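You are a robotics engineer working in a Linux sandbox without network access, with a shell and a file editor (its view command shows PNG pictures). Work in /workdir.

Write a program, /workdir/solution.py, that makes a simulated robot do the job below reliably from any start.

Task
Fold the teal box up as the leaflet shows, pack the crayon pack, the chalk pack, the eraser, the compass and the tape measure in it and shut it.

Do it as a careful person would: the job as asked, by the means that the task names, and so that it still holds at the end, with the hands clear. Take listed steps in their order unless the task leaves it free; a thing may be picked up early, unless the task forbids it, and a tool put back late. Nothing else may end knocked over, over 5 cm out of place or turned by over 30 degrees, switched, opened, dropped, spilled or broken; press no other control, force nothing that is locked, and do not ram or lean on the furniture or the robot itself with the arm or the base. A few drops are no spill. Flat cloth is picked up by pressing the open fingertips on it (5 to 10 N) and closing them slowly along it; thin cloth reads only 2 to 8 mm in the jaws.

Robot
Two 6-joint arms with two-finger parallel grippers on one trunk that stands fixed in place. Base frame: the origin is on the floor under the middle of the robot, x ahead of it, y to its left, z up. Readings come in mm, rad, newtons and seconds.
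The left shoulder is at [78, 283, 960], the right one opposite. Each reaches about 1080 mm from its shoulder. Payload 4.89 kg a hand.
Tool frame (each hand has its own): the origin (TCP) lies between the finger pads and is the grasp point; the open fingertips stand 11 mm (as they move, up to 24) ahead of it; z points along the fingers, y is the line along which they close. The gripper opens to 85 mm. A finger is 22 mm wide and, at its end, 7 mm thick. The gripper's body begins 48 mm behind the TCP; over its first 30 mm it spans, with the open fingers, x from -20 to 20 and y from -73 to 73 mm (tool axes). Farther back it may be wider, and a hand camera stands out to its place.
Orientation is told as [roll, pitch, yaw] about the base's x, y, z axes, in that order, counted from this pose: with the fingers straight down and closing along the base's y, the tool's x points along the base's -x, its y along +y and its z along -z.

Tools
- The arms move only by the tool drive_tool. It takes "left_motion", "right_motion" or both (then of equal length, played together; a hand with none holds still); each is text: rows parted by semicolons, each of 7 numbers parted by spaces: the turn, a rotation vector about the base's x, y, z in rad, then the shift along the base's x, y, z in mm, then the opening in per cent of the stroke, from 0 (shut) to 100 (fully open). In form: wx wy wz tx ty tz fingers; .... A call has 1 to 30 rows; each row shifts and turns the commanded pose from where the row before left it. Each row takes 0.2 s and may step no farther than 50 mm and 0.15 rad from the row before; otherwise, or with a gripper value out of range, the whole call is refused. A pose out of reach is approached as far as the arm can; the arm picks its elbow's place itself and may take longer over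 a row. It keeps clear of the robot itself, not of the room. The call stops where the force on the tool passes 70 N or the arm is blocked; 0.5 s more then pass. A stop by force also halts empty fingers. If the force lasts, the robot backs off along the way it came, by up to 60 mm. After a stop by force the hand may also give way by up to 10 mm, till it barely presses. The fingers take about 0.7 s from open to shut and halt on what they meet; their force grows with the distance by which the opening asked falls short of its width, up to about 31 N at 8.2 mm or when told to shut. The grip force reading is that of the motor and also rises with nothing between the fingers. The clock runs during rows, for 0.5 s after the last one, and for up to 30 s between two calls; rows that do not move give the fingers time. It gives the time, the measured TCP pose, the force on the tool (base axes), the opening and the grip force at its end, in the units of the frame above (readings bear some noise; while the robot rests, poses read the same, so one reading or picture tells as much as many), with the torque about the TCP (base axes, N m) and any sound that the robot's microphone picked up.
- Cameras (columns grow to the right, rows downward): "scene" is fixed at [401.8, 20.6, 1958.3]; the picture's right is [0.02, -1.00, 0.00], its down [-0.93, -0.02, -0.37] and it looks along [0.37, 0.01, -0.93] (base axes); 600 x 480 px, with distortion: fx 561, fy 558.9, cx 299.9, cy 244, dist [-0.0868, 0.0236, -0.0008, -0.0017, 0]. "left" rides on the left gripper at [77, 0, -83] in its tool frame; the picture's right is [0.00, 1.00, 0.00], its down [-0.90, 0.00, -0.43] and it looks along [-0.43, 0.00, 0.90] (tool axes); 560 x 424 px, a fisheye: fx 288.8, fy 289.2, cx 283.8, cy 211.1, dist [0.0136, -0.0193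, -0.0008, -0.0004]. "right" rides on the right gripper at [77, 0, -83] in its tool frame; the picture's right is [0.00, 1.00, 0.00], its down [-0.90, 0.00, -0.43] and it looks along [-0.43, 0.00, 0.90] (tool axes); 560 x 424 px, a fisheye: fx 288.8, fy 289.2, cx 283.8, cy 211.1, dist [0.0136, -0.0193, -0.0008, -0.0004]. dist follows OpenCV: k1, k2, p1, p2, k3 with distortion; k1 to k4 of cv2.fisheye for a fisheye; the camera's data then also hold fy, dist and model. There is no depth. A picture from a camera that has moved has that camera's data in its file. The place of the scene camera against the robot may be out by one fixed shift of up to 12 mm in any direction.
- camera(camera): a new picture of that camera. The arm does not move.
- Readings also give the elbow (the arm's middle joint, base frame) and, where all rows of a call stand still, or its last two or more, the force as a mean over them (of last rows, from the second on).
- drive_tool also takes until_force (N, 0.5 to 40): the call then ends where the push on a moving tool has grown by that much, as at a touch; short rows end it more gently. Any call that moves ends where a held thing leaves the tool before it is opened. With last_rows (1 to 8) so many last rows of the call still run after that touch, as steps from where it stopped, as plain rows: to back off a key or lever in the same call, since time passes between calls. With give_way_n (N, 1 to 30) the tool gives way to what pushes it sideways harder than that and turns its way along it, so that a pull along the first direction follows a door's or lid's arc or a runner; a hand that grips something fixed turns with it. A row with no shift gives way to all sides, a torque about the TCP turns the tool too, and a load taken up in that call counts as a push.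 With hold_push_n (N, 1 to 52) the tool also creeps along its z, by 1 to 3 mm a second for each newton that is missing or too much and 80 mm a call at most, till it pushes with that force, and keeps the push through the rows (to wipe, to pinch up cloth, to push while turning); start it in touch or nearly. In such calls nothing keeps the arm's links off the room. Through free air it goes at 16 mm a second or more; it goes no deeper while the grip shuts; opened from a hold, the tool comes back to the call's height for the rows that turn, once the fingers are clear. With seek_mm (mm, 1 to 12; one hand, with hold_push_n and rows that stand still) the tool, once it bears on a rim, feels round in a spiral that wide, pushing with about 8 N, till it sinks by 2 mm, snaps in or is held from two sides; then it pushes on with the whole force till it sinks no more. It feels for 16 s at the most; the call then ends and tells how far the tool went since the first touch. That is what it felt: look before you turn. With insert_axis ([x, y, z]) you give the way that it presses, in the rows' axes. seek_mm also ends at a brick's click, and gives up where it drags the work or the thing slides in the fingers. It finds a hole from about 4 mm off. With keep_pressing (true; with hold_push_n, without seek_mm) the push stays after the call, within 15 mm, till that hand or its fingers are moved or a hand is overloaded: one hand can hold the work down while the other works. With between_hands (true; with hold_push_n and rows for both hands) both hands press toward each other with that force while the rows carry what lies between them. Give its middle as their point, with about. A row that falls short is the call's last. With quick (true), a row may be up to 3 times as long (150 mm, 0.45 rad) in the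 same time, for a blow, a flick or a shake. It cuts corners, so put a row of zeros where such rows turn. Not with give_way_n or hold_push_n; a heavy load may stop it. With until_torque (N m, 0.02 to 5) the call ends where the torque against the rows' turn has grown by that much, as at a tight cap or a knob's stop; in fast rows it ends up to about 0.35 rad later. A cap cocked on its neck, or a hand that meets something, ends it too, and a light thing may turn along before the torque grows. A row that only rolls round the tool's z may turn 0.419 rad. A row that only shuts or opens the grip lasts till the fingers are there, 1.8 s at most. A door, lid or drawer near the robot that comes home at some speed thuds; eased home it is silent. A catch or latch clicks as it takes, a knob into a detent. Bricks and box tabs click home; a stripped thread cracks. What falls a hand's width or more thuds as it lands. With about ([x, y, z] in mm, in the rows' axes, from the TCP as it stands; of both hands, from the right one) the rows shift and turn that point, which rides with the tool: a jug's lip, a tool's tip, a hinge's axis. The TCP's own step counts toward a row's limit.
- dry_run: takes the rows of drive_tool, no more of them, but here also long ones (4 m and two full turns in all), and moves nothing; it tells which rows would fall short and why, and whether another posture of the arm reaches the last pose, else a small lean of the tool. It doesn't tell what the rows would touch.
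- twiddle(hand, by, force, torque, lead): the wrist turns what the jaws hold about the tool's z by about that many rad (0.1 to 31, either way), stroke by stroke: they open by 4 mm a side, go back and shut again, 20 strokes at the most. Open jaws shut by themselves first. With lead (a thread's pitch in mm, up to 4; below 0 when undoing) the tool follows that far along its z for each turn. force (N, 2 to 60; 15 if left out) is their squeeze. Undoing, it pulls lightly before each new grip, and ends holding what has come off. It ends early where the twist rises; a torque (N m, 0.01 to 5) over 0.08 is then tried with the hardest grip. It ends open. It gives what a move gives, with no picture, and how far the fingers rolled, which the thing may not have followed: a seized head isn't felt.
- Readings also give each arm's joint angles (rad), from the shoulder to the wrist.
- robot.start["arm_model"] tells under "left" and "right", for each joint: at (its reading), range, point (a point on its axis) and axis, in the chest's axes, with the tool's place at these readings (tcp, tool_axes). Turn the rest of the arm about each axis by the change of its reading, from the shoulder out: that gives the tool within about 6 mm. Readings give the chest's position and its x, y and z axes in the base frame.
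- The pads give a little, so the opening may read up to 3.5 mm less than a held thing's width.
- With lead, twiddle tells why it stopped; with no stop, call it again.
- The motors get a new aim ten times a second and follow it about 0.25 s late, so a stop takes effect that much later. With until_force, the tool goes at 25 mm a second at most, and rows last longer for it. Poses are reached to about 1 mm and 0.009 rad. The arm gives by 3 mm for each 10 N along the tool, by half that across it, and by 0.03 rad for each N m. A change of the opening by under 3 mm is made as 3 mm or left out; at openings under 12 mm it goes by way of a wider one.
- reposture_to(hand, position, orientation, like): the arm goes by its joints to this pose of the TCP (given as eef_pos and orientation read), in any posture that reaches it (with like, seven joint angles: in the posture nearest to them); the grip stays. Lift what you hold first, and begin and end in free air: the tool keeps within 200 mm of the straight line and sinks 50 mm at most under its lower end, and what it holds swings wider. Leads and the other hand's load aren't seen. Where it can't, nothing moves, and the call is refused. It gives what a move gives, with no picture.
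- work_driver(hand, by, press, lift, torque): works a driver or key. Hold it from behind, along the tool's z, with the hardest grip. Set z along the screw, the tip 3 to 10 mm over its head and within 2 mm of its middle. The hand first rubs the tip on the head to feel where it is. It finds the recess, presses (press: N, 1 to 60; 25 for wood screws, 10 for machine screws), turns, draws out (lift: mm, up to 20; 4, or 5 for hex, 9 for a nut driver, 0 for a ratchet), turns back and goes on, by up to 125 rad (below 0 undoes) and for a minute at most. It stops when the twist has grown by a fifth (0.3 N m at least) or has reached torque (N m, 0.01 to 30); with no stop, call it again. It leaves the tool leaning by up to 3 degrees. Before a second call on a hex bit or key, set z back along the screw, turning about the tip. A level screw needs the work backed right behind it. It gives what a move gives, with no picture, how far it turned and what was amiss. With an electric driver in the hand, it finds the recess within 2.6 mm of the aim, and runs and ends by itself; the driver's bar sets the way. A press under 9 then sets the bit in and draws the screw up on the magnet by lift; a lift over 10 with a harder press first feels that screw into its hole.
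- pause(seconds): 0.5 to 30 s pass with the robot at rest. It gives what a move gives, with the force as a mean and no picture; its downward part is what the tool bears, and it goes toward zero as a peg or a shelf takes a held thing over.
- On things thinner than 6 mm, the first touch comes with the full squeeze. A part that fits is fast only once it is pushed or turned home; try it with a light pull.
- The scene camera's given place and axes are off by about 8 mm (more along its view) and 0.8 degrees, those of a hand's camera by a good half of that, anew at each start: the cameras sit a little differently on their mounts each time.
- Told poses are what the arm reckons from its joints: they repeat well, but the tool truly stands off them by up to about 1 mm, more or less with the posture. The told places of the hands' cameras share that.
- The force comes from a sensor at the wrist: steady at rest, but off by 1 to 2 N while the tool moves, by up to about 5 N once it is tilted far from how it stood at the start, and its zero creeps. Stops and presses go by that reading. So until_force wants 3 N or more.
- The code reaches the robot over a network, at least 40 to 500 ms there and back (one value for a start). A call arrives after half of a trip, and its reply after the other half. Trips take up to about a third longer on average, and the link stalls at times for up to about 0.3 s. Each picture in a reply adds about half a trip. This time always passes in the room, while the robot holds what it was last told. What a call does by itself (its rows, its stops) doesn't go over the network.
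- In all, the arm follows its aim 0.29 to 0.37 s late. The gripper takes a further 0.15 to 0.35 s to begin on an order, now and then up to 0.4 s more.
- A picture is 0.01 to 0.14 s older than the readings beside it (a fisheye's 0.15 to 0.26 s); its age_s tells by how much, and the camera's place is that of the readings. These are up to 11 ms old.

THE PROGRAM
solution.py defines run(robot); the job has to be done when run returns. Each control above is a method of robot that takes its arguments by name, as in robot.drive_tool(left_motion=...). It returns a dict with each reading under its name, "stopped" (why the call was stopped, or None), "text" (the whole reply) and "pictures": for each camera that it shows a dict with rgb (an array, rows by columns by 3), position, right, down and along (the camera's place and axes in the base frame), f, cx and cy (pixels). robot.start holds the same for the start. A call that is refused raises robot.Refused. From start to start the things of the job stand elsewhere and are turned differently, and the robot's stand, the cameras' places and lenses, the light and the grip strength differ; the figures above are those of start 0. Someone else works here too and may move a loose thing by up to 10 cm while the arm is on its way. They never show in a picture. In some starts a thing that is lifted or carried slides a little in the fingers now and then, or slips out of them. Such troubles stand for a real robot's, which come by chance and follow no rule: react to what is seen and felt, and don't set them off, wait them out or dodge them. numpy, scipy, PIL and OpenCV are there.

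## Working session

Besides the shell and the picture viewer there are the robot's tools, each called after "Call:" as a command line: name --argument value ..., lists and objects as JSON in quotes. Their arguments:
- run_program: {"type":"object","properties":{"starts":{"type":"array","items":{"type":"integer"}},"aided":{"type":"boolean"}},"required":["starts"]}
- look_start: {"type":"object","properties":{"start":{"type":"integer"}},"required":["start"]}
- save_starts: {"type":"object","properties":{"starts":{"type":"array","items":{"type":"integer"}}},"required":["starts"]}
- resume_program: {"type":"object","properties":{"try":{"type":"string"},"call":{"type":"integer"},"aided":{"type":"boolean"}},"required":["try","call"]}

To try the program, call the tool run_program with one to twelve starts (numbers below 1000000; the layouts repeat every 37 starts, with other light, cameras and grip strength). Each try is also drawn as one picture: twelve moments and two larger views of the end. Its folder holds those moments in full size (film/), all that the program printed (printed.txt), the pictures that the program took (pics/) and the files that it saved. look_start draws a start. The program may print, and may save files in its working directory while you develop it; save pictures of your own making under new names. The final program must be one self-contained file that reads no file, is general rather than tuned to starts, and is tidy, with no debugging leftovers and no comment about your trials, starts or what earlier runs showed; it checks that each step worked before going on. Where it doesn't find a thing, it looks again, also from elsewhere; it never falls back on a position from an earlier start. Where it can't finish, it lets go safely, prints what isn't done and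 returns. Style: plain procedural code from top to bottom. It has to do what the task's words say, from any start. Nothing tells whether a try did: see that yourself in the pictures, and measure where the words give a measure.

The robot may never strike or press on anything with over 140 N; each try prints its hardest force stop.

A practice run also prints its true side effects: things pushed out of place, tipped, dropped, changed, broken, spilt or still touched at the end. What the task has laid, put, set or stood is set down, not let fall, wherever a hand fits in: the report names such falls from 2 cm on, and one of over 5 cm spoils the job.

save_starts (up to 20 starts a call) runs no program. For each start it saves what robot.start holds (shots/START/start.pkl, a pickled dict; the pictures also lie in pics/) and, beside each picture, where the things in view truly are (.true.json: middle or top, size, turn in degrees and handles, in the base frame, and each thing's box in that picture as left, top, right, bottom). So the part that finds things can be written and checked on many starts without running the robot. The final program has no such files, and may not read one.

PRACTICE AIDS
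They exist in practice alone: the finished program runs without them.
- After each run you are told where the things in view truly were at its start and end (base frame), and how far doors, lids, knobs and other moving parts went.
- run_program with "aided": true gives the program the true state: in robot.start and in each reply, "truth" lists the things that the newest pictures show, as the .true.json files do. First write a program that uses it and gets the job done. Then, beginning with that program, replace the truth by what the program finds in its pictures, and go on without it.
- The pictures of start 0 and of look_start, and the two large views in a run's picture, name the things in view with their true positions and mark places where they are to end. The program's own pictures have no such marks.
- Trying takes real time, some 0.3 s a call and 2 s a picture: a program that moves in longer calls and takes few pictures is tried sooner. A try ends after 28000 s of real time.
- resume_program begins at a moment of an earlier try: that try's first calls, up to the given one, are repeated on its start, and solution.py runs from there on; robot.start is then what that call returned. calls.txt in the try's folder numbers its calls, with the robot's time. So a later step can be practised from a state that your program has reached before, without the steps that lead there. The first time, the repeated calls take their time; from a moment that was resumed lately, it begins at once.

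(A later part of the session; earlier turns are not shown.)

```bash
cd /workdir; for s in 33 34; do echo == $s; grep OBST runs/064_start$s/log.txt; dev/l 064 $s "STAGE" 170 | grep -B5 -A9 "PRINT Trouble in roll"; done; echo == 3; grep -E "^(LOOK|STAGE|DROP|OBST|  !!)" runs/064_start3/log.txt | cut -c1-150 | awk '{print $1,$2,$3,$4,$5,$6,$7,$8}' | tail -32
```

```text
== 33
OBSTRUCT compass 0 -208
 m144 337s true_sides:920 r[-17 -65 239] F[0 0 0] Fs=90 Ns=88 Ffe=86 Nfe=86 Fbe=86 Nbe=86 d(0.9,2.6,-0.0) 
LOOK 145 337s true_sides:920 (753,-31,-0.0) d(0.2,2.6,0.0) Fs=89 Ns=89 Ffe=86 Nfe=86 Fbe=84 Nbe=83/86
 m146 341s pry:812 r[0 -195 110] F[0 0 0] Fs=90 Ns=88 Fbe=86 Nbe=86 d(0.2,2.6,0.0) 
 m147 342s feel_down:520 r[0 -195 52] F[0 0 0] Fs=90 Ns=88 Fbe=86 Nbe=86 d(0.2,2.6,0.0) 
 m148 344s feel_down:521 r[0 -195 40] F[0 0 2] Fs=90 Ns=88 Fbe=86 Nbe=86 d(0.2,2.6,0.0) stopped in row 1 (right hand): UF
PRINT Trouble in rolling the front wall over: something lies in the way.
WITHDRAW ['File "solution.py", line 850, in fold', 'File "solution.py", line 812, in pry', 'File "solution.py", line 528, in enter', 'File "solution.py", line 522, in fee
 m150 347s withdraw:1449 r[0 -195 80] F[0 0 0] Fs=90 Ns=88 Fbe=86 Nbe=86 d(1.2,2.6,0.0) 
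 m151 352s park:567 r[-352 -389 259] F[0 0 0] Fs=90 Ns=88 Ffe=86 Nfe=86 Fbe=86 Nbe=86 d(1.2,2.6,0.0) 
 m152 353s let_go:551 l[-1 58 53] F[0 -2 1] Fs=90 Ns=88 Ffe=86 Nfe=86 Fbe=86 Nbe=86 d(1.2,2.6,0.0) 
 m153 354s let_go:553 l[0 58 129] F[0 -1 0] Fs=90 Ns=88 Ffe=86 Nfe=86 Fbe=86 Nbe=86 d(1.2,2.6,0.0) 
 m154 356s withdraw:1449 l[0 81 162] F[0 -2 1] Fs=90 Ns=88 Ffe=86 Nfe=86 Fbe=86 Nbe=86 d(1.2,2.6,0.0) 
 m155 360s park:567 l[-353 451 260] F[0 -1 0] d(1.2,2.6,0.0) 
 m157 367s regroup:1461 r[-17 -94 238] F[0 0 0] Fs=90 Ns=88 Ffe=86 Nfe=86 Fbe=86 Nbe=86 d(1.2,2.6,0.0) 
LOOK 158 367s regroup:1461 (753,-30,-0.1) d(1.4,2.3,0.1) Fs=89 Ns=89 Ffe=88/86 Nfe=87 Fbe=84/86 Nbe=83/86 fw=-2/0 top=8/0 in=-3/-0
== 34
OBSTRUCT compass 0 -208
 m144 368s true_sides:920 r[-17 -65 239] F[0 0 0] Fs=88 Ns=88 Ffe=86 Nfe=87 Fbe=84 Nbe=86 d(1.8,0.9,-0.0) 
LOOK 145 368s true_sides:920 (774,11,-0.0) d(1.3,1.0,0.0) Fs=88 Ns=88 Ffe=87 Nfe=87 Fbe=83/84 Nbe=84/86
 m146 372s pry:812 r[0 -195 110] F[0 0 0] Fs=88 Ns=88 Fbe=84 Nbe=86 d(1.3,1.0,0.0) 
 m147 374s feel_down:520 r[0 -195 53] F[0 0 0] Fs=88 Ns=88 Fbe=84 Nbe=86 d(1.3,1.0,0.0) 
 m148 376s feel_down:521 r[0 -195 41] F[0 0 2] Fs=88 Ns=88 Fbe=84 Nbe=86 d(1.3,1.0,0.0) stopped in row 1 (right hand): UF
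PRINT Trouble in rolling the front wall over: something lies in the way.
WITHDRAW ['File "solution.py", line 850, in fold', 'File "solution.py", line 812, in pry', 'File "solution.py", line 528, in enter', 'File "solution.py", line 522, in fee
 m150 379s withdraw:1449 r[0 -195 80] F[0 0 0] Fs=88 Ns=88 Fbe=84 Nbe=86 d(1.3,1.0,0.0) 
 m151 384s park:567 r[-372 -431 259] F[0 0 0] Fs=88 Ns=88 Ffe=86 Nfe=87 Fbe=84 Nbe=86 d(1.3,1.0,0.0) 
 m152 385s let_go:551 l[-2 59 52] F[0 0 -1] Fs=88 Ns=88 Ffe=86 Nfe=87 Fbe=84 Nbe=86 d(1.3,1.0,0.0) 
 m153 386s let_go:553 l[-2 59 130] F[0 0 0] Fs=88 Ns=88 Ffe=86 Nfe=87 Fbe=84 Nbe=86 d(1.3,1.0,0.0) 
 m154 389s withdraw:1449 l[-2 82 163] F[0 -1 0] Fs=88 Ns=88 Ffe=86 Nfe=87 Fbe=84 Nbe=86 d(1.3,1.0,0.0) 
 m155 393s park:567 l[-374 408 259] F[0 0 0] d(1.3,1.0,0.0) 
 m157 400s regroup:1461 r[-16 -93 238] F[0 0 0] Fs=88 Ns=88 Ffe=86 Nfe=87 Fbe=84 Nbe=86 d(1.3,1.0,0.0) 
LOOK 158 400s regroup:1461 (774,11,-0.0) d(1.1,0.8,0.0) Fs=88 Ns=88 Ffe=86 Nfe=87 Fbe=82/84 Nbe=84/86 fw=-2/0 top=8/0 in=-3/-0
== 3
!! press_home:975 left hand out of reach, approached
!! let_go:551 left hand out of reach, approached
!! let_go:553 left hand out of reach, approached
!! aside:558 left hand out of reach, approached
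LOOK 291 598s fold_front:1004 (762,-69,12.9) d(0.7,2.1,0.1) Fs=89 Ns=90
STAGE 4 call 291 598s folding the lid's
OBSTRUCT chalk pack 0 332   
LOOK 311 644s pin:786 (762,-69,12.9) d(0.5,2.4,0.1) Fs=89 Ns=89
LOOK 321 662s fold:852 (763,-68,13.2) d(0.5,1.2,-0.2) Fs=89 Ns=89
LOOK 329 687s fold:858 (764,-68,13.2) d(0.7,1.1,-0.2) Fs=89 Ns=89
LOOK 340 706s fold:852 (766,-69,12.2) d(0.6,1.3,-0.2) Fs=89 Ns=90
LOOK 348 732s fold:858 (765,-69,12.2) d(1.0,1.1,-0.2) Fs=88 Ns=89
LOOK 358 752s fold:852 (765,-72,11.9) d(0.6,1.9,0.1) Fs=89 Ns=89
LOOK 365 772s fold:858 (765,-72,12.0) d(0.6,1.4,0.0) Fs=89 Ns=89
STAGE 5 call 367 776s packing  
LOOK 370 782s check_box:1246 (763,-72,12.0) d(1.0,1.7,-0.0) Fs=89 Ns=89
LOOK 387 822s check_box:1246 (763,-71,12.0) d(1.3,1.2,-0.0) Fs=89 Ns=89
LOOK 403 860s check_box:1246 (763,-72,12.0) d(1.2,1.3,-0.0) Fs=89 Ns=89
DROP eraser vd -37 h 92  
LOOK 420 900s check_box:1246 (763,-72,11.9) d(1.4,1.6,0.1) Fs=89 Ns=90
LOOK 436 936s check_box:1246 (763,-71,12.0) d(1.1,1.3,0.0) Fs=89 Ns=90
LOOK 452 972s check_box:1246 (764,-72,12.0) d(0.6,1.7,-0.0) Fs=89 Ns=90
LOOK 468 1008s check_box:1246 (763,-72,12.0) d(0.9,1.6,0.0) Fs=89 Ns=90/89
LOOK 470 1011s check_box:1246 (763,-72,12.0) d(0.9,1.5,0.0) Fs=89 Ns=90/89
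STAGE 6 call 470 1011s shutting the lid
LOOK 475 1024s bring_lid_over:1366 (764,-72,12.0) d(0.8,2.2,-0.0) Fs=89 Ns=90
LOOK 484 1044s fold_back_wall:1337 (765,-72,12.0) d(1.1,1.8,-0.0) Fs=89 Ns=89
LOOK 501 failed     
LOOK 501 failed     
LOOK 501 failed     
LOOK 501 failed     
LOOK 501 1084s shut_lid:1408 (767,-73,11.8) d(0.1,0.4,0.2) Fs=92 Ns=90
```

```bash
cd /workdir; dev/l 064 3 "STAGE 3" 200 | sed -n '/roll_over/,/STAGE 4/p' | cut -c1-210 | awk 'NR<4 || NR>14' | sed 's/Fs=[0-9]* //; s/Ns=[0-9]* //; s/[FN][fb]e=[0-9]* //g' | head -90
```

```text
 m156 367s roll_over:952 r[74 -124 129] F[2 1 -1] o70 top=1 in=67 d(1.2,1.7,0.1) 
 m157 370s roll_over:952 r[75 -65 81] F[1 -2 0] o70 fw=89 top=1 in=67 d(1.2,1.7,0.1) 
 m158 371s roll_over:955 r[75 -67 80] F[2 -6 -2] o63 fw=91 top=1 in=67 d(1.2,2.7,0.1) 
 m170 387s roll_over:955 r[75 -76 58] F[2 -3 0] o28 fw=88 top=4 in=115 d(1.2,2.7,0.1) 
 m172 390s roll_over:956 r[75 -74 56] F[2 -2 2] o27 fw=87 top=6 in=122 d(1.2,2.7,0.1) 
 m173 391s roll_over:955 r[75 -75 56] F[1 -3 1] o24 fw=88 top=5 in=127 d(1.2,2.7,0.1) 
 m175 394s roll_over:956 r[75 -72 55] F[1 3 2] o23 fw=89 top=7 in=131 d(1.2,2.7,0.1) 
 m176 396s roll_over:955 r[75 -73 55] F[2 1 2] o20 fw=90 top=7 in=137 d(1.2,2.7,0.1) 
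 m177 397s roll_over:956 r[75 -71 53] F[-1 3 12] o18 fw=90 top=13 in=136 d(1.2,2.7,0.1) 
 m178 398s roll_over:955 r[75 -71 53] F[0 4 9] o18 fw=90 top=16 in=136 d(1.2,2.7,0.1) 
 m179 399s roll_over:956 r[75 -69 50] F[-2 6 20] o16 fw=90 top=28 in=132 d(1.2,2.7,0.1) 
 m180 401s pinch:970 r[75 -72 45] F[1 6 10] o11 fw=91 top=48 in=126 d(1.2,2.7,0.1) 
 m181 403s let_go:551 l[-2 58 53] F[0 0 0] fw=91 top=58 in=122 bw=-1 d(1.2,1.7,0.1) 
 m182 404s let_go:553 l[-2 58 109] F[0 0 1] fw=91 top=58 in=121 bw=-1 d(1.2,1.7,0.1) 
 m183 406s press_home:975 l[-55 -67 83] F[0 0 1] fw=91 top=58 in=121 d(2.2,1.7,0.1) 
 m184 407s bear_down:964 l[-55 -68 79] F[0 0 10] fw=91 top=58 in=121 d(2.2,1.7,0.1) 
 m185 409s bear_down:964 l[-56 -67 78] F[-2 1 24] fw=91 top=59 in=120 d(2.2,1.7,0.1) 
 m186 411s pinch:970 r[75 -74 43] F[0 2 0] o13 fw=90 top=63 in=112 d(2.2,1.7,0.1) 
 m187 413s pinch:970 r[75 -74 43] F[1 -2 0] o9 fw=90 top=65 in=115 d(2.2,1.7,0.1) 
 m188 416s pinch:970 r[76 -73 43] F[0 1 -1] o13 fw=89 top=71 in=103 d(2.2,1.7,0.1) 
 m189 417s pinch:970 r[75 -75 44] F[2 -1 0] o9 fw=90 top=70 in=110 d(2.2,1.7,0.1) 
 m190 419s pinch:970 r[76 -74 44] F[0 0 0] o13 fw=90 top=77 in=102 d(2.2,1.7,0.1) 
 m191 420s press_home:984 l[-55 -67 81] F[0 0 0] fw=89 top=63 in=108 d(2.2,-0.3,0.1) 
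 m192 428s pinch:970 r[75 -74 43] F[0 0 0] o9 fw=90 top=63 in=117 d(1.2,1.7,0.1) 
 m193 430s bear_down:964 l[-55 -68 78] F[0 2 10] fw=90 top=63 in=117 d(1.2,1.7,0.1) 
 m194 431s bear_down:964 l[-54 -69 77] F[0 -1 22] fw=90 top=63 in=117 d(1.2,1.7,0.1) 
 m195 432s bear_down:964 l[-54 -69 76] F[-2 0 35] fw=90 top=63 in=116 d(1.2,1.7,0.1) 
 m196 434s pinch:970 r[74 -73 43] F[0 1 -1] o13 fw=90 top=69 in=106 d(1.2,1.7,0.1) 
 m197 436s pinch:970 r[75 -73 44] F[-1 0 0] o9 fw=90 top=69 in=111 d(2.2,1.7,0.1) 
 m198 439s pinch:970 r[75 -74 44] F[0 0 0] o13 fw=90 top=69 in=109 d(2.2,1.7,0.1) 
 m199 440s pinch:970 r[75 -73 44] F[0 0 0] o9 fw=90 top=70 in=110 d(2.2,1.7,0.1) 
 m200 442s pinch:970 r[75 -73 43] F[0 0 0] o13 fw=90 top=70 in=108 d(2.2,1.7,0.1) 
 m201 444s press_home:984 l[-55 -67 81] F[0 1 0] fw=89 top=64 in=108 d(2.2,1.7,-0.9) 
 m202 452s pinch:970 r[75 -74 43] F[0 0 0] o9 fw=90 top=64 in=116 d(0.2,2.7,0.1) 
 m203 453s bear_down:964 l[-54 -68 78] F[0 1 9] fw=90 top=64 in=116 d(0.2,2.7,0.1) 
 m204 454s bear_down:964 l[-54 -68 77] F[0 0 19] fw=90 top=64 in=116 d(0.2,2.7,0.1) 
 m205 456s pinch:970 r[74 -73 44] F[0 1 0] o13 fw=90 top=66 in=109 d(0.2,2.7,0.1) 
 m206 458s pinch:970 r[75 -73 43] F[2 0 0] o9 fw=90 top=69 in=111 d(0.2,2.7,0.1) 
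 m207 459s pinch:970 r[74 -73 44] F[0 1 0] o13 fw=90 top=69 in=106 d(0.2,2.7,0.1) 
 m208 461s pinch:970 r[74 -73 44] F[1 0 0] o9 fw=90 top=70 in=110 d(0.2,2.7,0.1) 
 m209 463s pinch:970 r[75 -74 44] F[0 0 0] o13 fw=90 top=70 in=109 d(0.2,2.7,0.1) 
 m210 464s press_home:984 l[-56 -67 81] F[1 0 0] fw=90 top=64 in=108 d(1.2,1.7,-0.9) 
 m211 472s pinch:970 r[75 -73 43] F[0 0 0] o9 fw=90 top=63 in=116 d(-0.8,2.7,0.1) 
 m212 473s bear_down:964 l[-55 -67 78] F[0 1 10] fw=90 top=63 in=116 d(-0.8,2.7,0.1) 
 m213 474s bear_down:964 l[-55 -68 76] F[-1 -1 23] fw=90 top=64 in=116 d(-0.8,2.7,0.1) 
 m214 475s bear_down:964 l[-55 -69 76] F[-2 0 37] fw=90 top=64 in=116 d(-0.8,2.7,0.1) 
 m215 476s bear_down:964 l[-55 -69 76] F[-3 0 38] fw=90 top=64 in=116 d(-0.8,2.7,0.1) 
 m216 478s pinch:970 r[74 -73 44] F[0 1 0] o13 fw=90 top=68 in=107 d(-0.8,2.7,0.1) 
 m217 481s pinch:970 r[75 -73 44] F[-1 0 1] o9 fw=90 top=70 in=110 d(-0.8,2.7,0.1) 
 m218 483s pinch:970 r[75 -73 44] F[0 0 0] o13 fw=90 top=70 in=109 d(-0.8,2.7,0.1) 
 m219 485s pinch:970 r[74 -73 44] F[0 0 0] o9 fw=90 top=70 in=110 d(-0.8,2.7,0.1) 
 m220 487s pinch:970 r[75 -73 44] F[0 0 0] o13 fw=90 top=70 in=108 d(-0.8,2.7,0.1) 
 m221 488s press_home:984 l[-55 -67 81] F[0 0 0] fw=90 top=64 in=108 d(0.2,1.7,-0.9) 
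 m222 492s pinch:970 r[74 -73 44] F[0 0 0] o9 fw=90 top=64 in=116 d(-1.8,2.7,0.1) 
 m223 495s pinch:970 r[74 -73 44] F[0 0 0] o60 fw=83 top=46 in=88 d(-1.8,-0.3,0.1) 
 m224 496s bear_down:964 l[-55 -67 78] F[-1 1 9] fw=83 top=47 in=88 d(-1.8,-0.3,0.1) 
 m225 497s bear_down:964 l[-55 -67 77] F[-2 1 22] fw=83 top=51 in=83 d(-1.8,-0.3,0.1) 
 m226 498s bear_down:964 l[-55 -68 76] F[-5 2 38] fw=82 top=54 in=80 d(-1.8,-0.3,0.1) 
 m227 499s bear_down:964 l[-54 -68 74] F[-3 3 41] fw=83 top=55 in=80 d(-1.8,-1.3,0.1) 
 m228 500s bear_down:964 l[-55 -67 48] F[0 1 2] fw=85 top=48 in=94 d(-8.7,-23.4,7.1) 
 m229 501s bear_down:964 l[-55 -67 40] F[0 1 3] fw=87 top=49 in=100 d(-8.7,-24.4,7.1) 
 m230 502s bear_down:964 l[-55 -67 31] F[0 1 3] fw=87 top=50 in=101 d(-7.7,-25.4,7.1) 
 m231 504s let_go:551 l[-55 -67 75] F[1 1 1] fw=57 top=41 in=80 d(-16.8,-14.4,13.1) 
 m232 505s let_go:553 l[-55 -67 129] F[1 0 0] fw=55 top=41 in=80 d(-17.8,-12.4,13.1) 
 m233 507s press_home:989 r[74 -75 130] F[0 0 0] o60 fw=52 top=41 in=80 d(-17.8,-11.4,13.1) 
 m234 510s aside:558 l[-60 364 223] F[0 0 1] fw=52 top=41 in=80 d(-17.8,-11.4,13.1) 
 m235 511s aside:558 l[-60 364 224] F[0 0 0] fw=52 top=41 in=80 d(-17.8,-11.4,13.1) 
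 m236 514s fold_front:1004 r[-17 -64 239] F[0 0 0] fw=52 top=41 in=80 d(-17.8,-11.4,13.1) 
LOOK 237 failed
LOOK 237 514s fold_front:1004 (759,-67,13.0) d(0.6,1.9,0.0) Nbe=83/86 fw=51 top=38/41 in=83/80
 m238 518s hold:545 l[-1 59 109] F[0 1 1] in=80 d(0.6,1.9,0.0) 
 m239 520s feel_down:520 l[0 59 47] F[1 0 1] fw=52 in=80 d(0.6,1.9,0.0) 
 m240 521s feel_down:521 l[0 59 27] F[1 0 1] fw=52 in=80 d(0.6,1.9,0.0) 
 m241 522s hold:545 l[0 59 27] F[1 0 1] fw=52 in=80 d(0.6,1.9,0.0) 
 m242 525s press:535 l[0 59 24] F[-6 3 31] fw=52 in=80 d(0.4,1.0,0.0) 
 m243 527s pin:786 r[-17 -63 239] F[0 0 0] fw=52 in=80 d(0.4,1.0,0.0) 
LOOK 244 527s pin:786 (760,-67,12.8) d(-0.2,1.4,0.2) Nbe=83/86 fw=54/52 top=39 in=83/80
 m245 530s roll_over:952 r[75 -124 130] F[1 1 -1] o70 fw=52 top=41 in=80 d(-0.2,1.4,0.2) 
 m246 533s roll_over:952 r[75 -64 81] F[2 -2 0] o71 fw=90 top=41 in=79 d(0.7,1.2,0.2) 
 m247 535s roll_over:955 r[75 -67 81] F[4 -8 -2] o63 fw=90 top=41 in=79 bw=1 d(0.9,2.2,0.2) 
 m248 536s roll_over:956 r[75 -69 79] F[2 -1 -1] o62 fw=90 top=41 in=79 d(0.9,2.2,0.2) 
 m249 537s roll_over:955 r[75 -71 78] F[4 -7 -2] o55 fw=90 top=41 in=79 d(0.9,2.2,0.2) 
 m250 538s roll_over:956 r[75 -72 77] F[3 -1 0] o54 fw=90 top=41 in=79 d(0.9,2.2,0.2) 
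 m251 540s roll_over:955 r[75 -74 76] F[2 -6 -3] o48 fw=90 top=41 in=79 d(0.9,2.2,0.2) 
 m252 541s roll_over:956 r[75 -76 75] F[3 -1 -1] o47 fw=90 top=41 in=79 d(0.9,2.2,0.2) 
 m253 543s roll_over:955 r[74 -77 74] F[3 -4 -3] o41 fw=90 top=41 in=79 d(0.9,2.2,0.2) 
 m254 544s roll_over:956 r[75 -78 69] F[1 -3 1] o41 fw=88 top=41 in=79 d(0.9,2.2,0.2) 
 m255 545s roll_over:955 r[75 -78 69] F[3 -2 0] o37 fw=90 top=41 in=79 d(0.9,2.2,0.2) 
 m256 546s roll_over:956 r[75 -77 65] F[0 -2 0] o37 fw=87 top=41 in=79 d(0.9,2.2,0.2) 
 m257 548s roll_over:955 r[75 -77 64] F[3 -2 0] o32 fw=90 top=41 in=79 d(0.9,2.2,0.2) 
```

```bash
cd /workdir; for s in 30 32; do echo == $s; dev/l 064 $s "STAGE 6" 220 | sed -n '/PRINT/,$p' | grep -v -E "withdraw|park|WITHD|failed|hold|press:" | sed 's/[FN]s=[0-9]* //g; s/[FN][fb]e=[0-9]* //g; s/fw=.* in=[0-9]* //' | cut -c1-150| head -$([ $s = 30 ] && echo 30 || echo 13); done
```

```text
== 30
PRINT Trouble in shutting the lid: the lid is not shut.
 m445 972s regroup:1461 r[-17 -64 238] F[0 -1 -1] Fw=95 Nw=94 flap=28 lid=51 d(0.1,1.6,0.6) 
LOOK 446 972s regroup:1461 (779,2,-0.6) d(0.0,1.5,0.6) Fw=92/95 Nw=94 flap=29 bw=50 lid=53/51
 m450 1002s bring_lid_over:1371 l[0 206 230] F[-2 0 0] o84 flap=28 lid=51 d(0.0,1.5,0.6) 
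 m451 1006s bring_lid_over:1371 l[0 66 77] F[-2 0 0] o85 flap=28 bw=78 lid=59 d(1.0,1.6,0.6) 
 m452 1008s bring_lid_over:1378 l[0 57 76] F[-3 2 0] o85 flap=28 bw=85 lid=56 d(1.0,1.6,0.6) 
 m453 1009s tuck_in:1384 r[0 -156 116] F[0 -2 -2] Fw=94 Nw=93 flap=28 fw=89 top=92 bw=84 lid=57 d(1.0,-0.4,0.6) 
 m454 1011s tuck_in:1386 r[0 -75 184] F[0 -1 -1] Fw=94 Nw=93 flap=28 bw=82 lid=58 d(1.0,-1.4,0.6) 
 m455 1018s tuck_in:1389 r[0 -78 77] F[0 -1 3] l[0 41 62] F[0 0 0] o84 flap=17 bw=88 lid=89 d(1.0,-2.4,0.6) 
 m456 1019s tuck_in:1391 r[0 -105 139] F[0 -1 -1] Fw=94 Nw=93 flap=28 fw=89 top=92 bw=86 lid=81 d(1.0,-2.4,0.6) 
 m457 1020s shut_lid:1403 r[0 -62 106] F[0 -1 -1] Nw=93 flap=28 bw=86 lid=81 d(1.0,-2.4,0.6) 
 m458 1022s shut_lid:1404 r[0 -64 76] F[-1 -2 6] flap=6 bw=87 lid=91 d(1.0,-2.4,0.6) 
 m459 1024s shut_lid:1405 l[-1 108 152] F[0 0 0] o85 Fw=94 Nw=93 flap=4 lid=91 d(1.0,-2.4,0.6) 
 m460 1026s shut_lid:1406 r[0 -123 182] F[0 -1 -2] Fw=94 Nw=93 flap=24 fw=89 top=92 bw=54 lid=55 d(1.0,-2.4,0.6) 
 m461 1028s aside:558 l[-60 363 223] F[0 0 0] Nw=93 flap=24 lid=55 d(1.0,-2.4,0.6) 
 m462 1029s aside:558 l[-60 363 223] F[0 0 0] Nw=93 flap=24 lid=55 d(1.0,-2.4,0.6) 
 m463 1032s shut_lid:1408 r[-16 -64 239] F[0 -1 -2] Fw=94 Nw=93 flap=24 lid=55 d(1.0,-2.4,0.6) 
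LOOK 464 1032s shut_lid:1408 (780,-1,-0.6) d(0.4,0.6,0.6) Fw=92/94 Nw=93 flap=26/24 bw=52 lid=55
PRINT Trouble in shutting the lid: the lid is not shut.
 m471 1058s regroup:1461 r[-16 -64 237] F[0 -1 0] Fw=94 Nw=93 flap=24 lid=55 d(0.4,0.6,0.6) 
LOOK 472 1058s regroup:1461 (779,-1,-0.7) d(0.6,0.7,0.7) Fw=92/94 Nw=94 flap=35/24 bw=52 lid=55
 m476 1087s bring_lid_over:1371 l[0 207 230] F[-1 0 0] o85 flap=24 lid=55 d(0.6,0.7,0.7) 
 m477 1090s bring_lid_over:1371 l[0 74 83] F[-4 20 10] o84 Nw=92 bw=66 lid=60 d(1.7,-0.2,0.7) 
 m478 1092s bring_lid_over:1378 l[-1 58 77] F[-1 1 0] o85 flap=24 bw=82 lid=58 d(1.7,-0.2,0.7) 
 m479 1093s tuck_in:1384 r[0 -156 117] F[-1 -1 -2] Fw=93 Nw=92 flap=24 fw=89 top=92 bw=81 lid=59 d(1.7,-1.2,0.7) 
 m480 1095s tuck_in:1386 r[0 -75 184] F[0 -1 -1] Fw=93 Nw=92 flap=24 bw=80 lid=60 d(1.7,-1.2,0.7) 
 m481 1100s tuck_in:1389 r[0 -79 73] F[0 -7 -4] l[0 43 65] F[-1 3 5] o86 flap=102 bw=86 lid=79 d(1.6,1.8,-0.3) 
 m482 1102s tuck_in:1391 r[0 -104 139] F[0 -1 -2] Fw=92 Nw=91 flap=92 top=92 bw=86 lid=80 d(1.6,1.8,-0.3) 
 m483 1103s shut_lid:1403 r[0 -62 106] F[0 -1 -1] Nw=91 flap=92 bw=86 lid=80 d(1.7,-0.2,-0.3) 
 m484 1106s shut_lid:1404 r[0 -64 73] F[0 -2 0] flap=86 bw=87 lid=93 d(1.7,-0.2,-0.3) 
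== 32
PRINT Trouble in shutting the lid: the lid is not shut.
 m452 1027s regroup:1461 r[-16 -64 240] F[0 0 0] Fw=97 Nw=95 flap=31 lid=51 d(1.5,0.8,0.3) 
LOOK 453 1027s regroup:1461 (775,-55,-0.2) d(1.1,0.3,0.2) Fw=95/97 Nw=96 flap=32 bw=49 lid=53/51
 m457 1057s bring_lid_over:1371 l[0 207 230] F[1 -1 0] o84 flap=31 lid=51 d(2.1,0.3,0.2) 
 m458 1060s bring_lid_over:1371 l[0 67 76] F[1 0 0] o84 flap=31 bw=78 lid=59 d(2.1,0.3,0.2) 
 m459 1062s bring_lid_over:1378 l[0 58 76] F[0 1 0] o85 flap=31 bw=83 lid=58 d(2.1,0.3,0.2) 
 m460 1064s tuck_in:1384 r[0 -156 119] F[0 0 0] Fw=97 Nw=95 flap=31 fw=89 top=90 bw=82 lid=59 d(2.1,-0.7,0.2) 
 m461 1065s tuck_in:1386 r[0 -75 184] F[0 0 0] Fw=97 Nw=95 flap=31 bw=81 lid=60 d(2.1,-1.7,0.2) 
 m462 1071s tuck_in:1389 r[0 -79 73] F[1 -6 -2] l[1 43 65] F[0 4 5] o85 flap=104 bw=86 lid=80 d(3.1,1.3,-0.8) 
 m463 1073s tuck_in:1391 r[0 -105 139] F[1 0 0] Fw=96 Nw=94 flap=92 top=90 bw=86 lid=82 d(2.1,0.3,-0.8) 
 m464 1074s shut_lid:1403 r[0 -62 106] F[0 0 0] Nw=94 flap=92 bw=86 lid=82 d(2.1,-0.7,-0.8) 
 m465 1076s shut_lid:1404 r[0 -64 72] F[1 0 1] flap=86 bw=87 lid=93 d(2.1,-0.7,-0.8) 
 m466 1079s shut_lid:1405 l[0 109 152] F[0 0 0] o84 Fw=96 Nw=94 flap=86 lid=93 d(2.1,-0.7,-0.8) 
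```

```bash
cd /workdir; ls; ls dev src; wc -l src/*.py; cat dev/b; cat src/a_head.py
```

```text
dev
pics
runs
shots
solution.py
src
start0
v
dev:
P.py
__pycache__
avg.py
b
cam.py
debug.py
drops.pkl
edge.py
extra.py
extra_old_drop.py
geo.py
h
kin.py
l
lib.py
mont.py
room.py
scenes.pkl
st.py
sub.py
top.py
zoom.py

src:
a_head.py
b_shapes.py
c_see.py
d_move.py
e_look.py
f_fold.py
g_pack.py
h_shut.py
i_run.py
   43 src/a_head.py
  171 src/b_shapes.py
  155 src/c_see.py
  200 src/d_move.py
  143 src/e_look.py
  309 src/f_fold.py
  280 src/g_pack.py
  111 src/h_shut.py
   81 src/i_run.py
 1493 total
#!/bin/bash
# b [final | LAST [RESUME pickle]]
cd /workdir; cat src/[a-y]_*.py > solution.py
if [ "$1" != final ]; then cat dev/debug.py >> solution.py; echo "LAST=${1:-9}; RESUME='${2:+/workdir/runs/$2}'" >> solution.py; [ -f dev/extra.py ] && cat dev/extra.py >> solution.py; fi
python3 -m pyflakes solution.py 2>/dev/null | grep -v redefinition; python3 -c "import runpy; runpy.run_path('solution.py')"
"""Fold the teal mailer box, pack five things into it and shut it.

Box frame (mm): origin on the table under the middle of the box's floor, u away from the
robot, v toward the lid, z up. Where the lid lies to the robot's right, the frame is a mirror
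image and the hands swap their parts. Angles are in degrees; a fold angle is 0 when flat.
"""
import re
from types import SimpleNamespace

import cv2
import numpy as np
from scipy.spatial.transform import Rotation

TABLE = 740.0
U, V, Z = np.eye(3)
DOWN = np.diag([-1.0, 1.0, -1.0])
HANDS = ("left", "right")
SIDES = (("far", 1), ("near", -1))

# What the program knows as it goes: the last reply, the hands' aims, the box, the cameras.
S = SimpleNamespace()


class Trouble(Exception):
    """A step that could not be done."""


def sin(a):
    return np.sin(np.radians(a))


def cos(a):
    return np.cos(np.radians(a))


def turn(vector):
    return Rotation.from_rotvec(np.radians(vector)).as_matrix()


def wrap(a, period=360):
    return (a + period / 2) % period - period / 2
```

```bash
cd /workdir; cat src/g_pack.py
```

```text
# ---------------------------------------------------------------- packing

# Where in the box each thing goes, lengthwise along u.
BERTHS = {"crayon pack": (-39, -7), "chalk pack": (-37, 48), "eraser": (-30, -47), "compass": (44, 34),
          "tape measure": (43, -29)}


def berth(q, du=0, dv=0, turned=0):
    rot, origin = frame(S.box)
    u, v = BERTHS[q["name"]]
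    x, y, _ = origin + rot @ (u * S.flip + du, v + dv, 0)
    return place(q["name"], x, y, S.box["yaw"] + turned, 3.0, q["lie"])


def slack(q):
    """How far a thing keeps inside the space that the lid, its wings and its flap will leave."""
    rot, origin = frame(S.box)
    u, v, z = ((body(q) - origin) @ rot).T
    return np.min([90 - abs(u), v + 63, 71 - v, 50 - z])


def inside(q):
    return q is not None and slack(q) > -2


def obstacles(but=None):
    points = np.vstack([rim_points(S.box), bodies(but)])
    return points[points[:, 2] > TABLE + 5]


def room(stop, points):
    """How far the gripper, with its camera, keeps from the points at a waypoint."""
    x, y, z = ((points - stop[0]) @ stop[1]).T
    up = 22 - z
    half = np.interp(up, [32, 38, 95, 105], [11, 20, 20, 45])
    wide = stop[2] / 2 + np.interp(up, [0, 25, 38, 45, 72], [7, 11, 21, 28, 42])
    return np.max([abs(y) - wide, -x - half, x - half - 65 * (up > 85), -up], axis=0).min()


def skyline(a, b, but=None):
    """The height of the tallest obstacle near the way between two places."""
    points = obstacles(but)
    near = np.linalg.norm(points[:, None, :2] - np.linspace(a[:2], b[:2], 15), axis=2).min(1) < 90
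    return points[near, 2].max(initial=TABLE + 20) - TABLE


def alike(q):
    """The poses in which a thing lies just as it does in this one."""
    turns = [Rotation.from_matrix(frame(q)[0] @ turn(Z * a)) for a in range(0, 360, 15 if is_round(q) else 180)]
    return [{**q, **dict(zip(("yaw", "pitch", "roll"), r.as_euler("ZYX", degrees=True)))} for r in turns]


def readings(q):
    """A block that leans far over can be taken as lying flat or as standing on its side."""
    if is_round(dict(q, lie=0)) or abs(q["roll"]) < 25:
        return [q]
    rot, origin = frame(q)
    over = dict(q, lie=1 - q["lie"], roll=q["roll"] - 90 * np.sign(q["roll"]))
    x, y, z = origin + (rot[:, 2] * size(q)[2] - frame(over)[0][:, 2] * size(over)[2]) / 2
    return sorted([q, dict(over, x=x, y=y, z=z - TABLE)], key=lambda reading: reading["lie"])


def too_tall(q):
    return size(q)[2] > 40


def grips(q):
    """The ways to grip a thing: turned on it, off its middle by a share, leaning, and how far above its underside."""
    ways = [(0, 0)]
    if not is_round(q):
        ways += [(0, share) for share in (-0.18, -0.09, 0.09, 0.18)]
        ways += [(90, share) for share in (-0.35, 0, 0.35) if size(q)[0] < 70]
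    return [(across, off, pitch, rise) for across, off in ways for pitch in range(-30, 31, 6) for rise in (2, 7, 11)]


def holding(q, grip, play=0):
    """The waypoint at which the jaws stand round a thing, with that much play."""
    across, off, pitch, rise = grip
    length, width = size(q)[1::-1] if across else size(q)[:2]
    point = turn(Z * across) @ (off * length, 0, max(rise, size(q)[2] - 22) + 11 * abs(sin(pitch)))
    return *tip(point, turn(Z * across) @ turn(V * pitch) @ DOWN, width, q=q)[:2], width + play


def ease(hand, q, grip, points):
    """How well a grip suits, by room, reach and the turn of the wrist. Below 0 it can't be done."""
    stop = point, axes, width = holding(q, grip, 6)
    corners = np.array([(11, width / 2 + 7, 0), (20, width / 2 + 42, -72), (102, 40, -105)]) + Z * ahead(width - 6)
    lowest = point[2] - TABLE - (corners @ abs(axes[2])).max()
    free, reach, turned = room(stop, points), spare(hand, point, axes), abs(twist(hand, stop))
    barred = free < 0 or reach < -50 or lowest < min(3, q["z"]) + 0.5
    return 11 + min(free, 8) + min(reach - 15, 0) / 8 - turned / 90 - 20 * barred - 99 * (turned > 135)


def easiest(hand, poses, grip, points):
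    return max(((ease(hand, q, grip, points), q) for q in poses), key=lambda pair: pair[0])


def choose_way(q, goal):
    """The hand, the thing's pose and the grip that suit it here and at the goal; None if there is no room."""
    points, here, there, ways = obstacles(q["name"]), alike(q), alike(goal), []
    for hand in HANDS:
        for grip in grips(q):
            start, seen = easiest(hand, here, grip, points)
            if start > 0:
                cost = abs(grip[1]) * 12 + abs(grip[2]) / 12 + grip[3] / 2 + q["y"] * (hand == "right") / 100
                ways.append((start + easiest(hand, there, grip, points)[0] - cost, (hand, seen, grip)))
    return max(ways, key=lambda way: way[0], default=(0, None))[1]


def spot_in_box(hand, q, grip):
    """The best free spot at the thing's berth, or elsewhere in the box if that is taken; None if there is none."""
    rest, points = bodies(q["name"]), obstacles(q["name"])
    steps, turns = [0, 2, 4, 7, 11], [0]
    if gap(berth(q), rest) < -8:
        steps, turns = [0, 6, 12, 20, 30, 40, 50, 60, 72, 84], [0] if is_round(q) else [0, 90]
    steps += [-step for step in steps[1:]]
    spots = []
    for spot in (berth(q, du, dv, turned) for du in steps for dv in steps for turned in turns):
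        margins = np.array([slack(spot), gap(spot, rest)])
        if margins.min() > 0:
            fits, spot = easiest(hand, alike(spot), grip, points)
            if fits > 0:
                spots.append((min(fits, 13) + np.minimum(margins, 3).sum() - apart(spot, berth(q)) / 3, spot))
    return max(spots, key=lambda spot: spot[0], default=(0, None))[1]


def spot_on_table(hand, q, grip):
    """A free spot well away from the box, within the stretch of the table on which the things lay."""
    def worth(spot):
        away = min(gap(spot, rest), clearance(S.box, ELBOW_ROOM, body(spot)), 35)
        return away - apart(spot, q) / 50 + min(spare(hand, frame(spot)[1] + Z * 25, DOWN), 0) / 4

    rest = bodies(q["name"])
    xs, ys = np.linspace(*S.stretch, 24).T
    spot = max((place(q["name"], x, y, lie=q["lie"]) for x in xs[1::4] for y in ys), key=worth)
    if too_tall(q):
        # Set down aslant, it settles on its broad face.
        spot.update(roll=40.0, z=6.0)
    return easiest(hand, alike(spot), grip, obstacles(q["name"]))[1]


def inspect(guess):
    """Look for a thing round a place, and measure it from straight above; None if it is not there."""
    hand = HANDS[bool(guess["y"] < 0)]
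    park(other(hand))
    above = np.array([guess["x"], guess["y"], TABLE + 205])
    axes = turn(Z * (80 if hand == "left" else -80)) @ DOWN
    for q in sightings(view(hand, (above, DOWN, 0), 150), guess, 140):
        above = np.array([q["x"], q["y"], TABLE]) - 62 * axes[:, 0]
        above[2] += max(115, skyline(above, frame(q)[1]) + 60)
        q = measure([view(hand, (above + side * axes[:, 1], axes, 0), 150 * (side < 0)) for side in (-25, 25)], q)
        if q:
            return q
    return None


def take_stock(name=None):
    """Look over the whole table for the named thing and for all that are not in the box."""
    park()
    scene = snap("scene")
    for each, q in S.things.items():
        if each == name or not inside(q):
            S.things[each] = survey(scene, each) or q


def locate(name):
    """Find a thing where it was last seen, or else where the scene camera shows it, or else anywhere."""
    q = S.things[name] and inspect(S.things[name])
    if not q:
        take_stock(name)
        for guess in filter(None, [S.things[name], *(place(name, 800, y) for y in range(-500, 501, 200))]):
            q = inspect(guess)
            if q:
                break
        else:
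            raise Trouble(f"the {name} was not found")
    S.things[name] = q
    return q


def held(hand, q, grip):
    return abs(S.reply[hand + "_opening"] - holding(q, grip)[2]) < 5


def pick(hand, q, grip):
    """Grip a thing. Tells whether it is in the jaws."""
    park(other(hand))
    play = 6 + np.clip(2 * room(holding(q, grip, 6), obstacles(q["name"])) - 2, 0, 8)
    stop = eased(hand, holding(q, grip, play))
    travel(hand, backed(stop, 70), skyline(S.aim[hand][0], stop[0]) + 60)
    go(hand, *[backed(stop, 55)] * 3)
    if not go(hand, stop, until_force=8):
        go(hand, *[(*stop[:2], 0)] * 3)
        if held(hand, q, grip):
            return True
        go(hand, stop)
    go(hand, backed(S.aim[hand], 70))
    return False


def put(hand, q, grip, goal):
    """Carry what the hand holds to the goal and set it down. It stays in the hand if the box has no room for it."""
    point, axes, width = holding(goal, grip)
    hang = max(holding(p, grip)[0][2] - body(p)[:, 2].min() for p in (q, goal))
    S.carrying = True
    travel(hand, (point, axes, 0), skyline(S.aim[hand][0], point, q["name"]) + hang + 20, step=30)
    if held(hand, q, grip):
        go(hand, (point - Z * 5, axes, 0), until_force=5)
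    S.carrying = False
    at = pose(hand)[0]
    if not held(hand, q, grip):
        S.things[q["name"]] = place(q["name"], *at[:2])
        return False
    if at[2] > point[2] + 12 and inside(goal):
        return False
    S.things[q["name"]] = goal
    go(hand, *[(*S.aim[hand][:2], max(width, S.reply[hand + "_opening"]) + 6)] * 2)
    go(hand, backed(S.aim[hand], 60))
    return True


def check_box(hand):
    """Look into the box; the names of the things that lie in it where they were left."""
    park(other(hand))
    pic, names = look(hand, 0), []
    for name, left in S.things.items():
        q = inside(left) and find_thing(pic, left, 20)
        if q and inside(q) and apart(q, left) < 8:
            names.append(name)
            S.things[name] = left if tilt(left) else q
    return names


def pack(name):
    """Put a thing in the box. If it has been moved, slips or does not fit in, find it and take it up again."""
    for _ in range(9):
        q = locate(name)
        way = next(filter(None, (choose_way(each, berth(each)) for each in readings(q))), None)
        if inside(q) and (way is None or (name in S.laid and not tilt(q) and apart(q, berth(q)) < 12)):
            return
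        if way is None:
            raise Trouble(f"there is no room for the fingers round the {name}")
        hand, q, grip = way
        spot = None if too_tall(q) else spot_in_box(hand, q, grip)
        S.laid.discard(name)
        if not pick(hand, q, grip):
            take_stock()
        elif spot and put(hand, q, grip, spot):
            S.laid.add(name)
        elif held(hand, q, grip):
            put(hand, q, grip, spot_on_table(hand, q, grip))
        if name in check_box(hand) and name in S.laid:
            return
    raise Trouble(f"the {name} could not be put in the box")


def pack_all():
    S.flip = -1 if S.work["y"] > 0 else 1
    for _ in range(3):
        there = check_box(S.front)
        missing = [name for name in BERTHS if name not in there or name not in S.laid]
        if not missing:
            return
        for name in missing:
            pack(name)
    check_box(S.front)


def clear_away():
    """Move any thing that has come to lie too near the box back to the side."""
    for name in list(THINGS) * 2:
        q = S.things[name]
        if q and clearance(S.box, ELBOW_ROOM, body(q)) < 2:
            q = locate(name)
            way = choose_way(q, q)
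            if way and pick(*way):
                put(*way, spot_on_table(*way))
    park()
```

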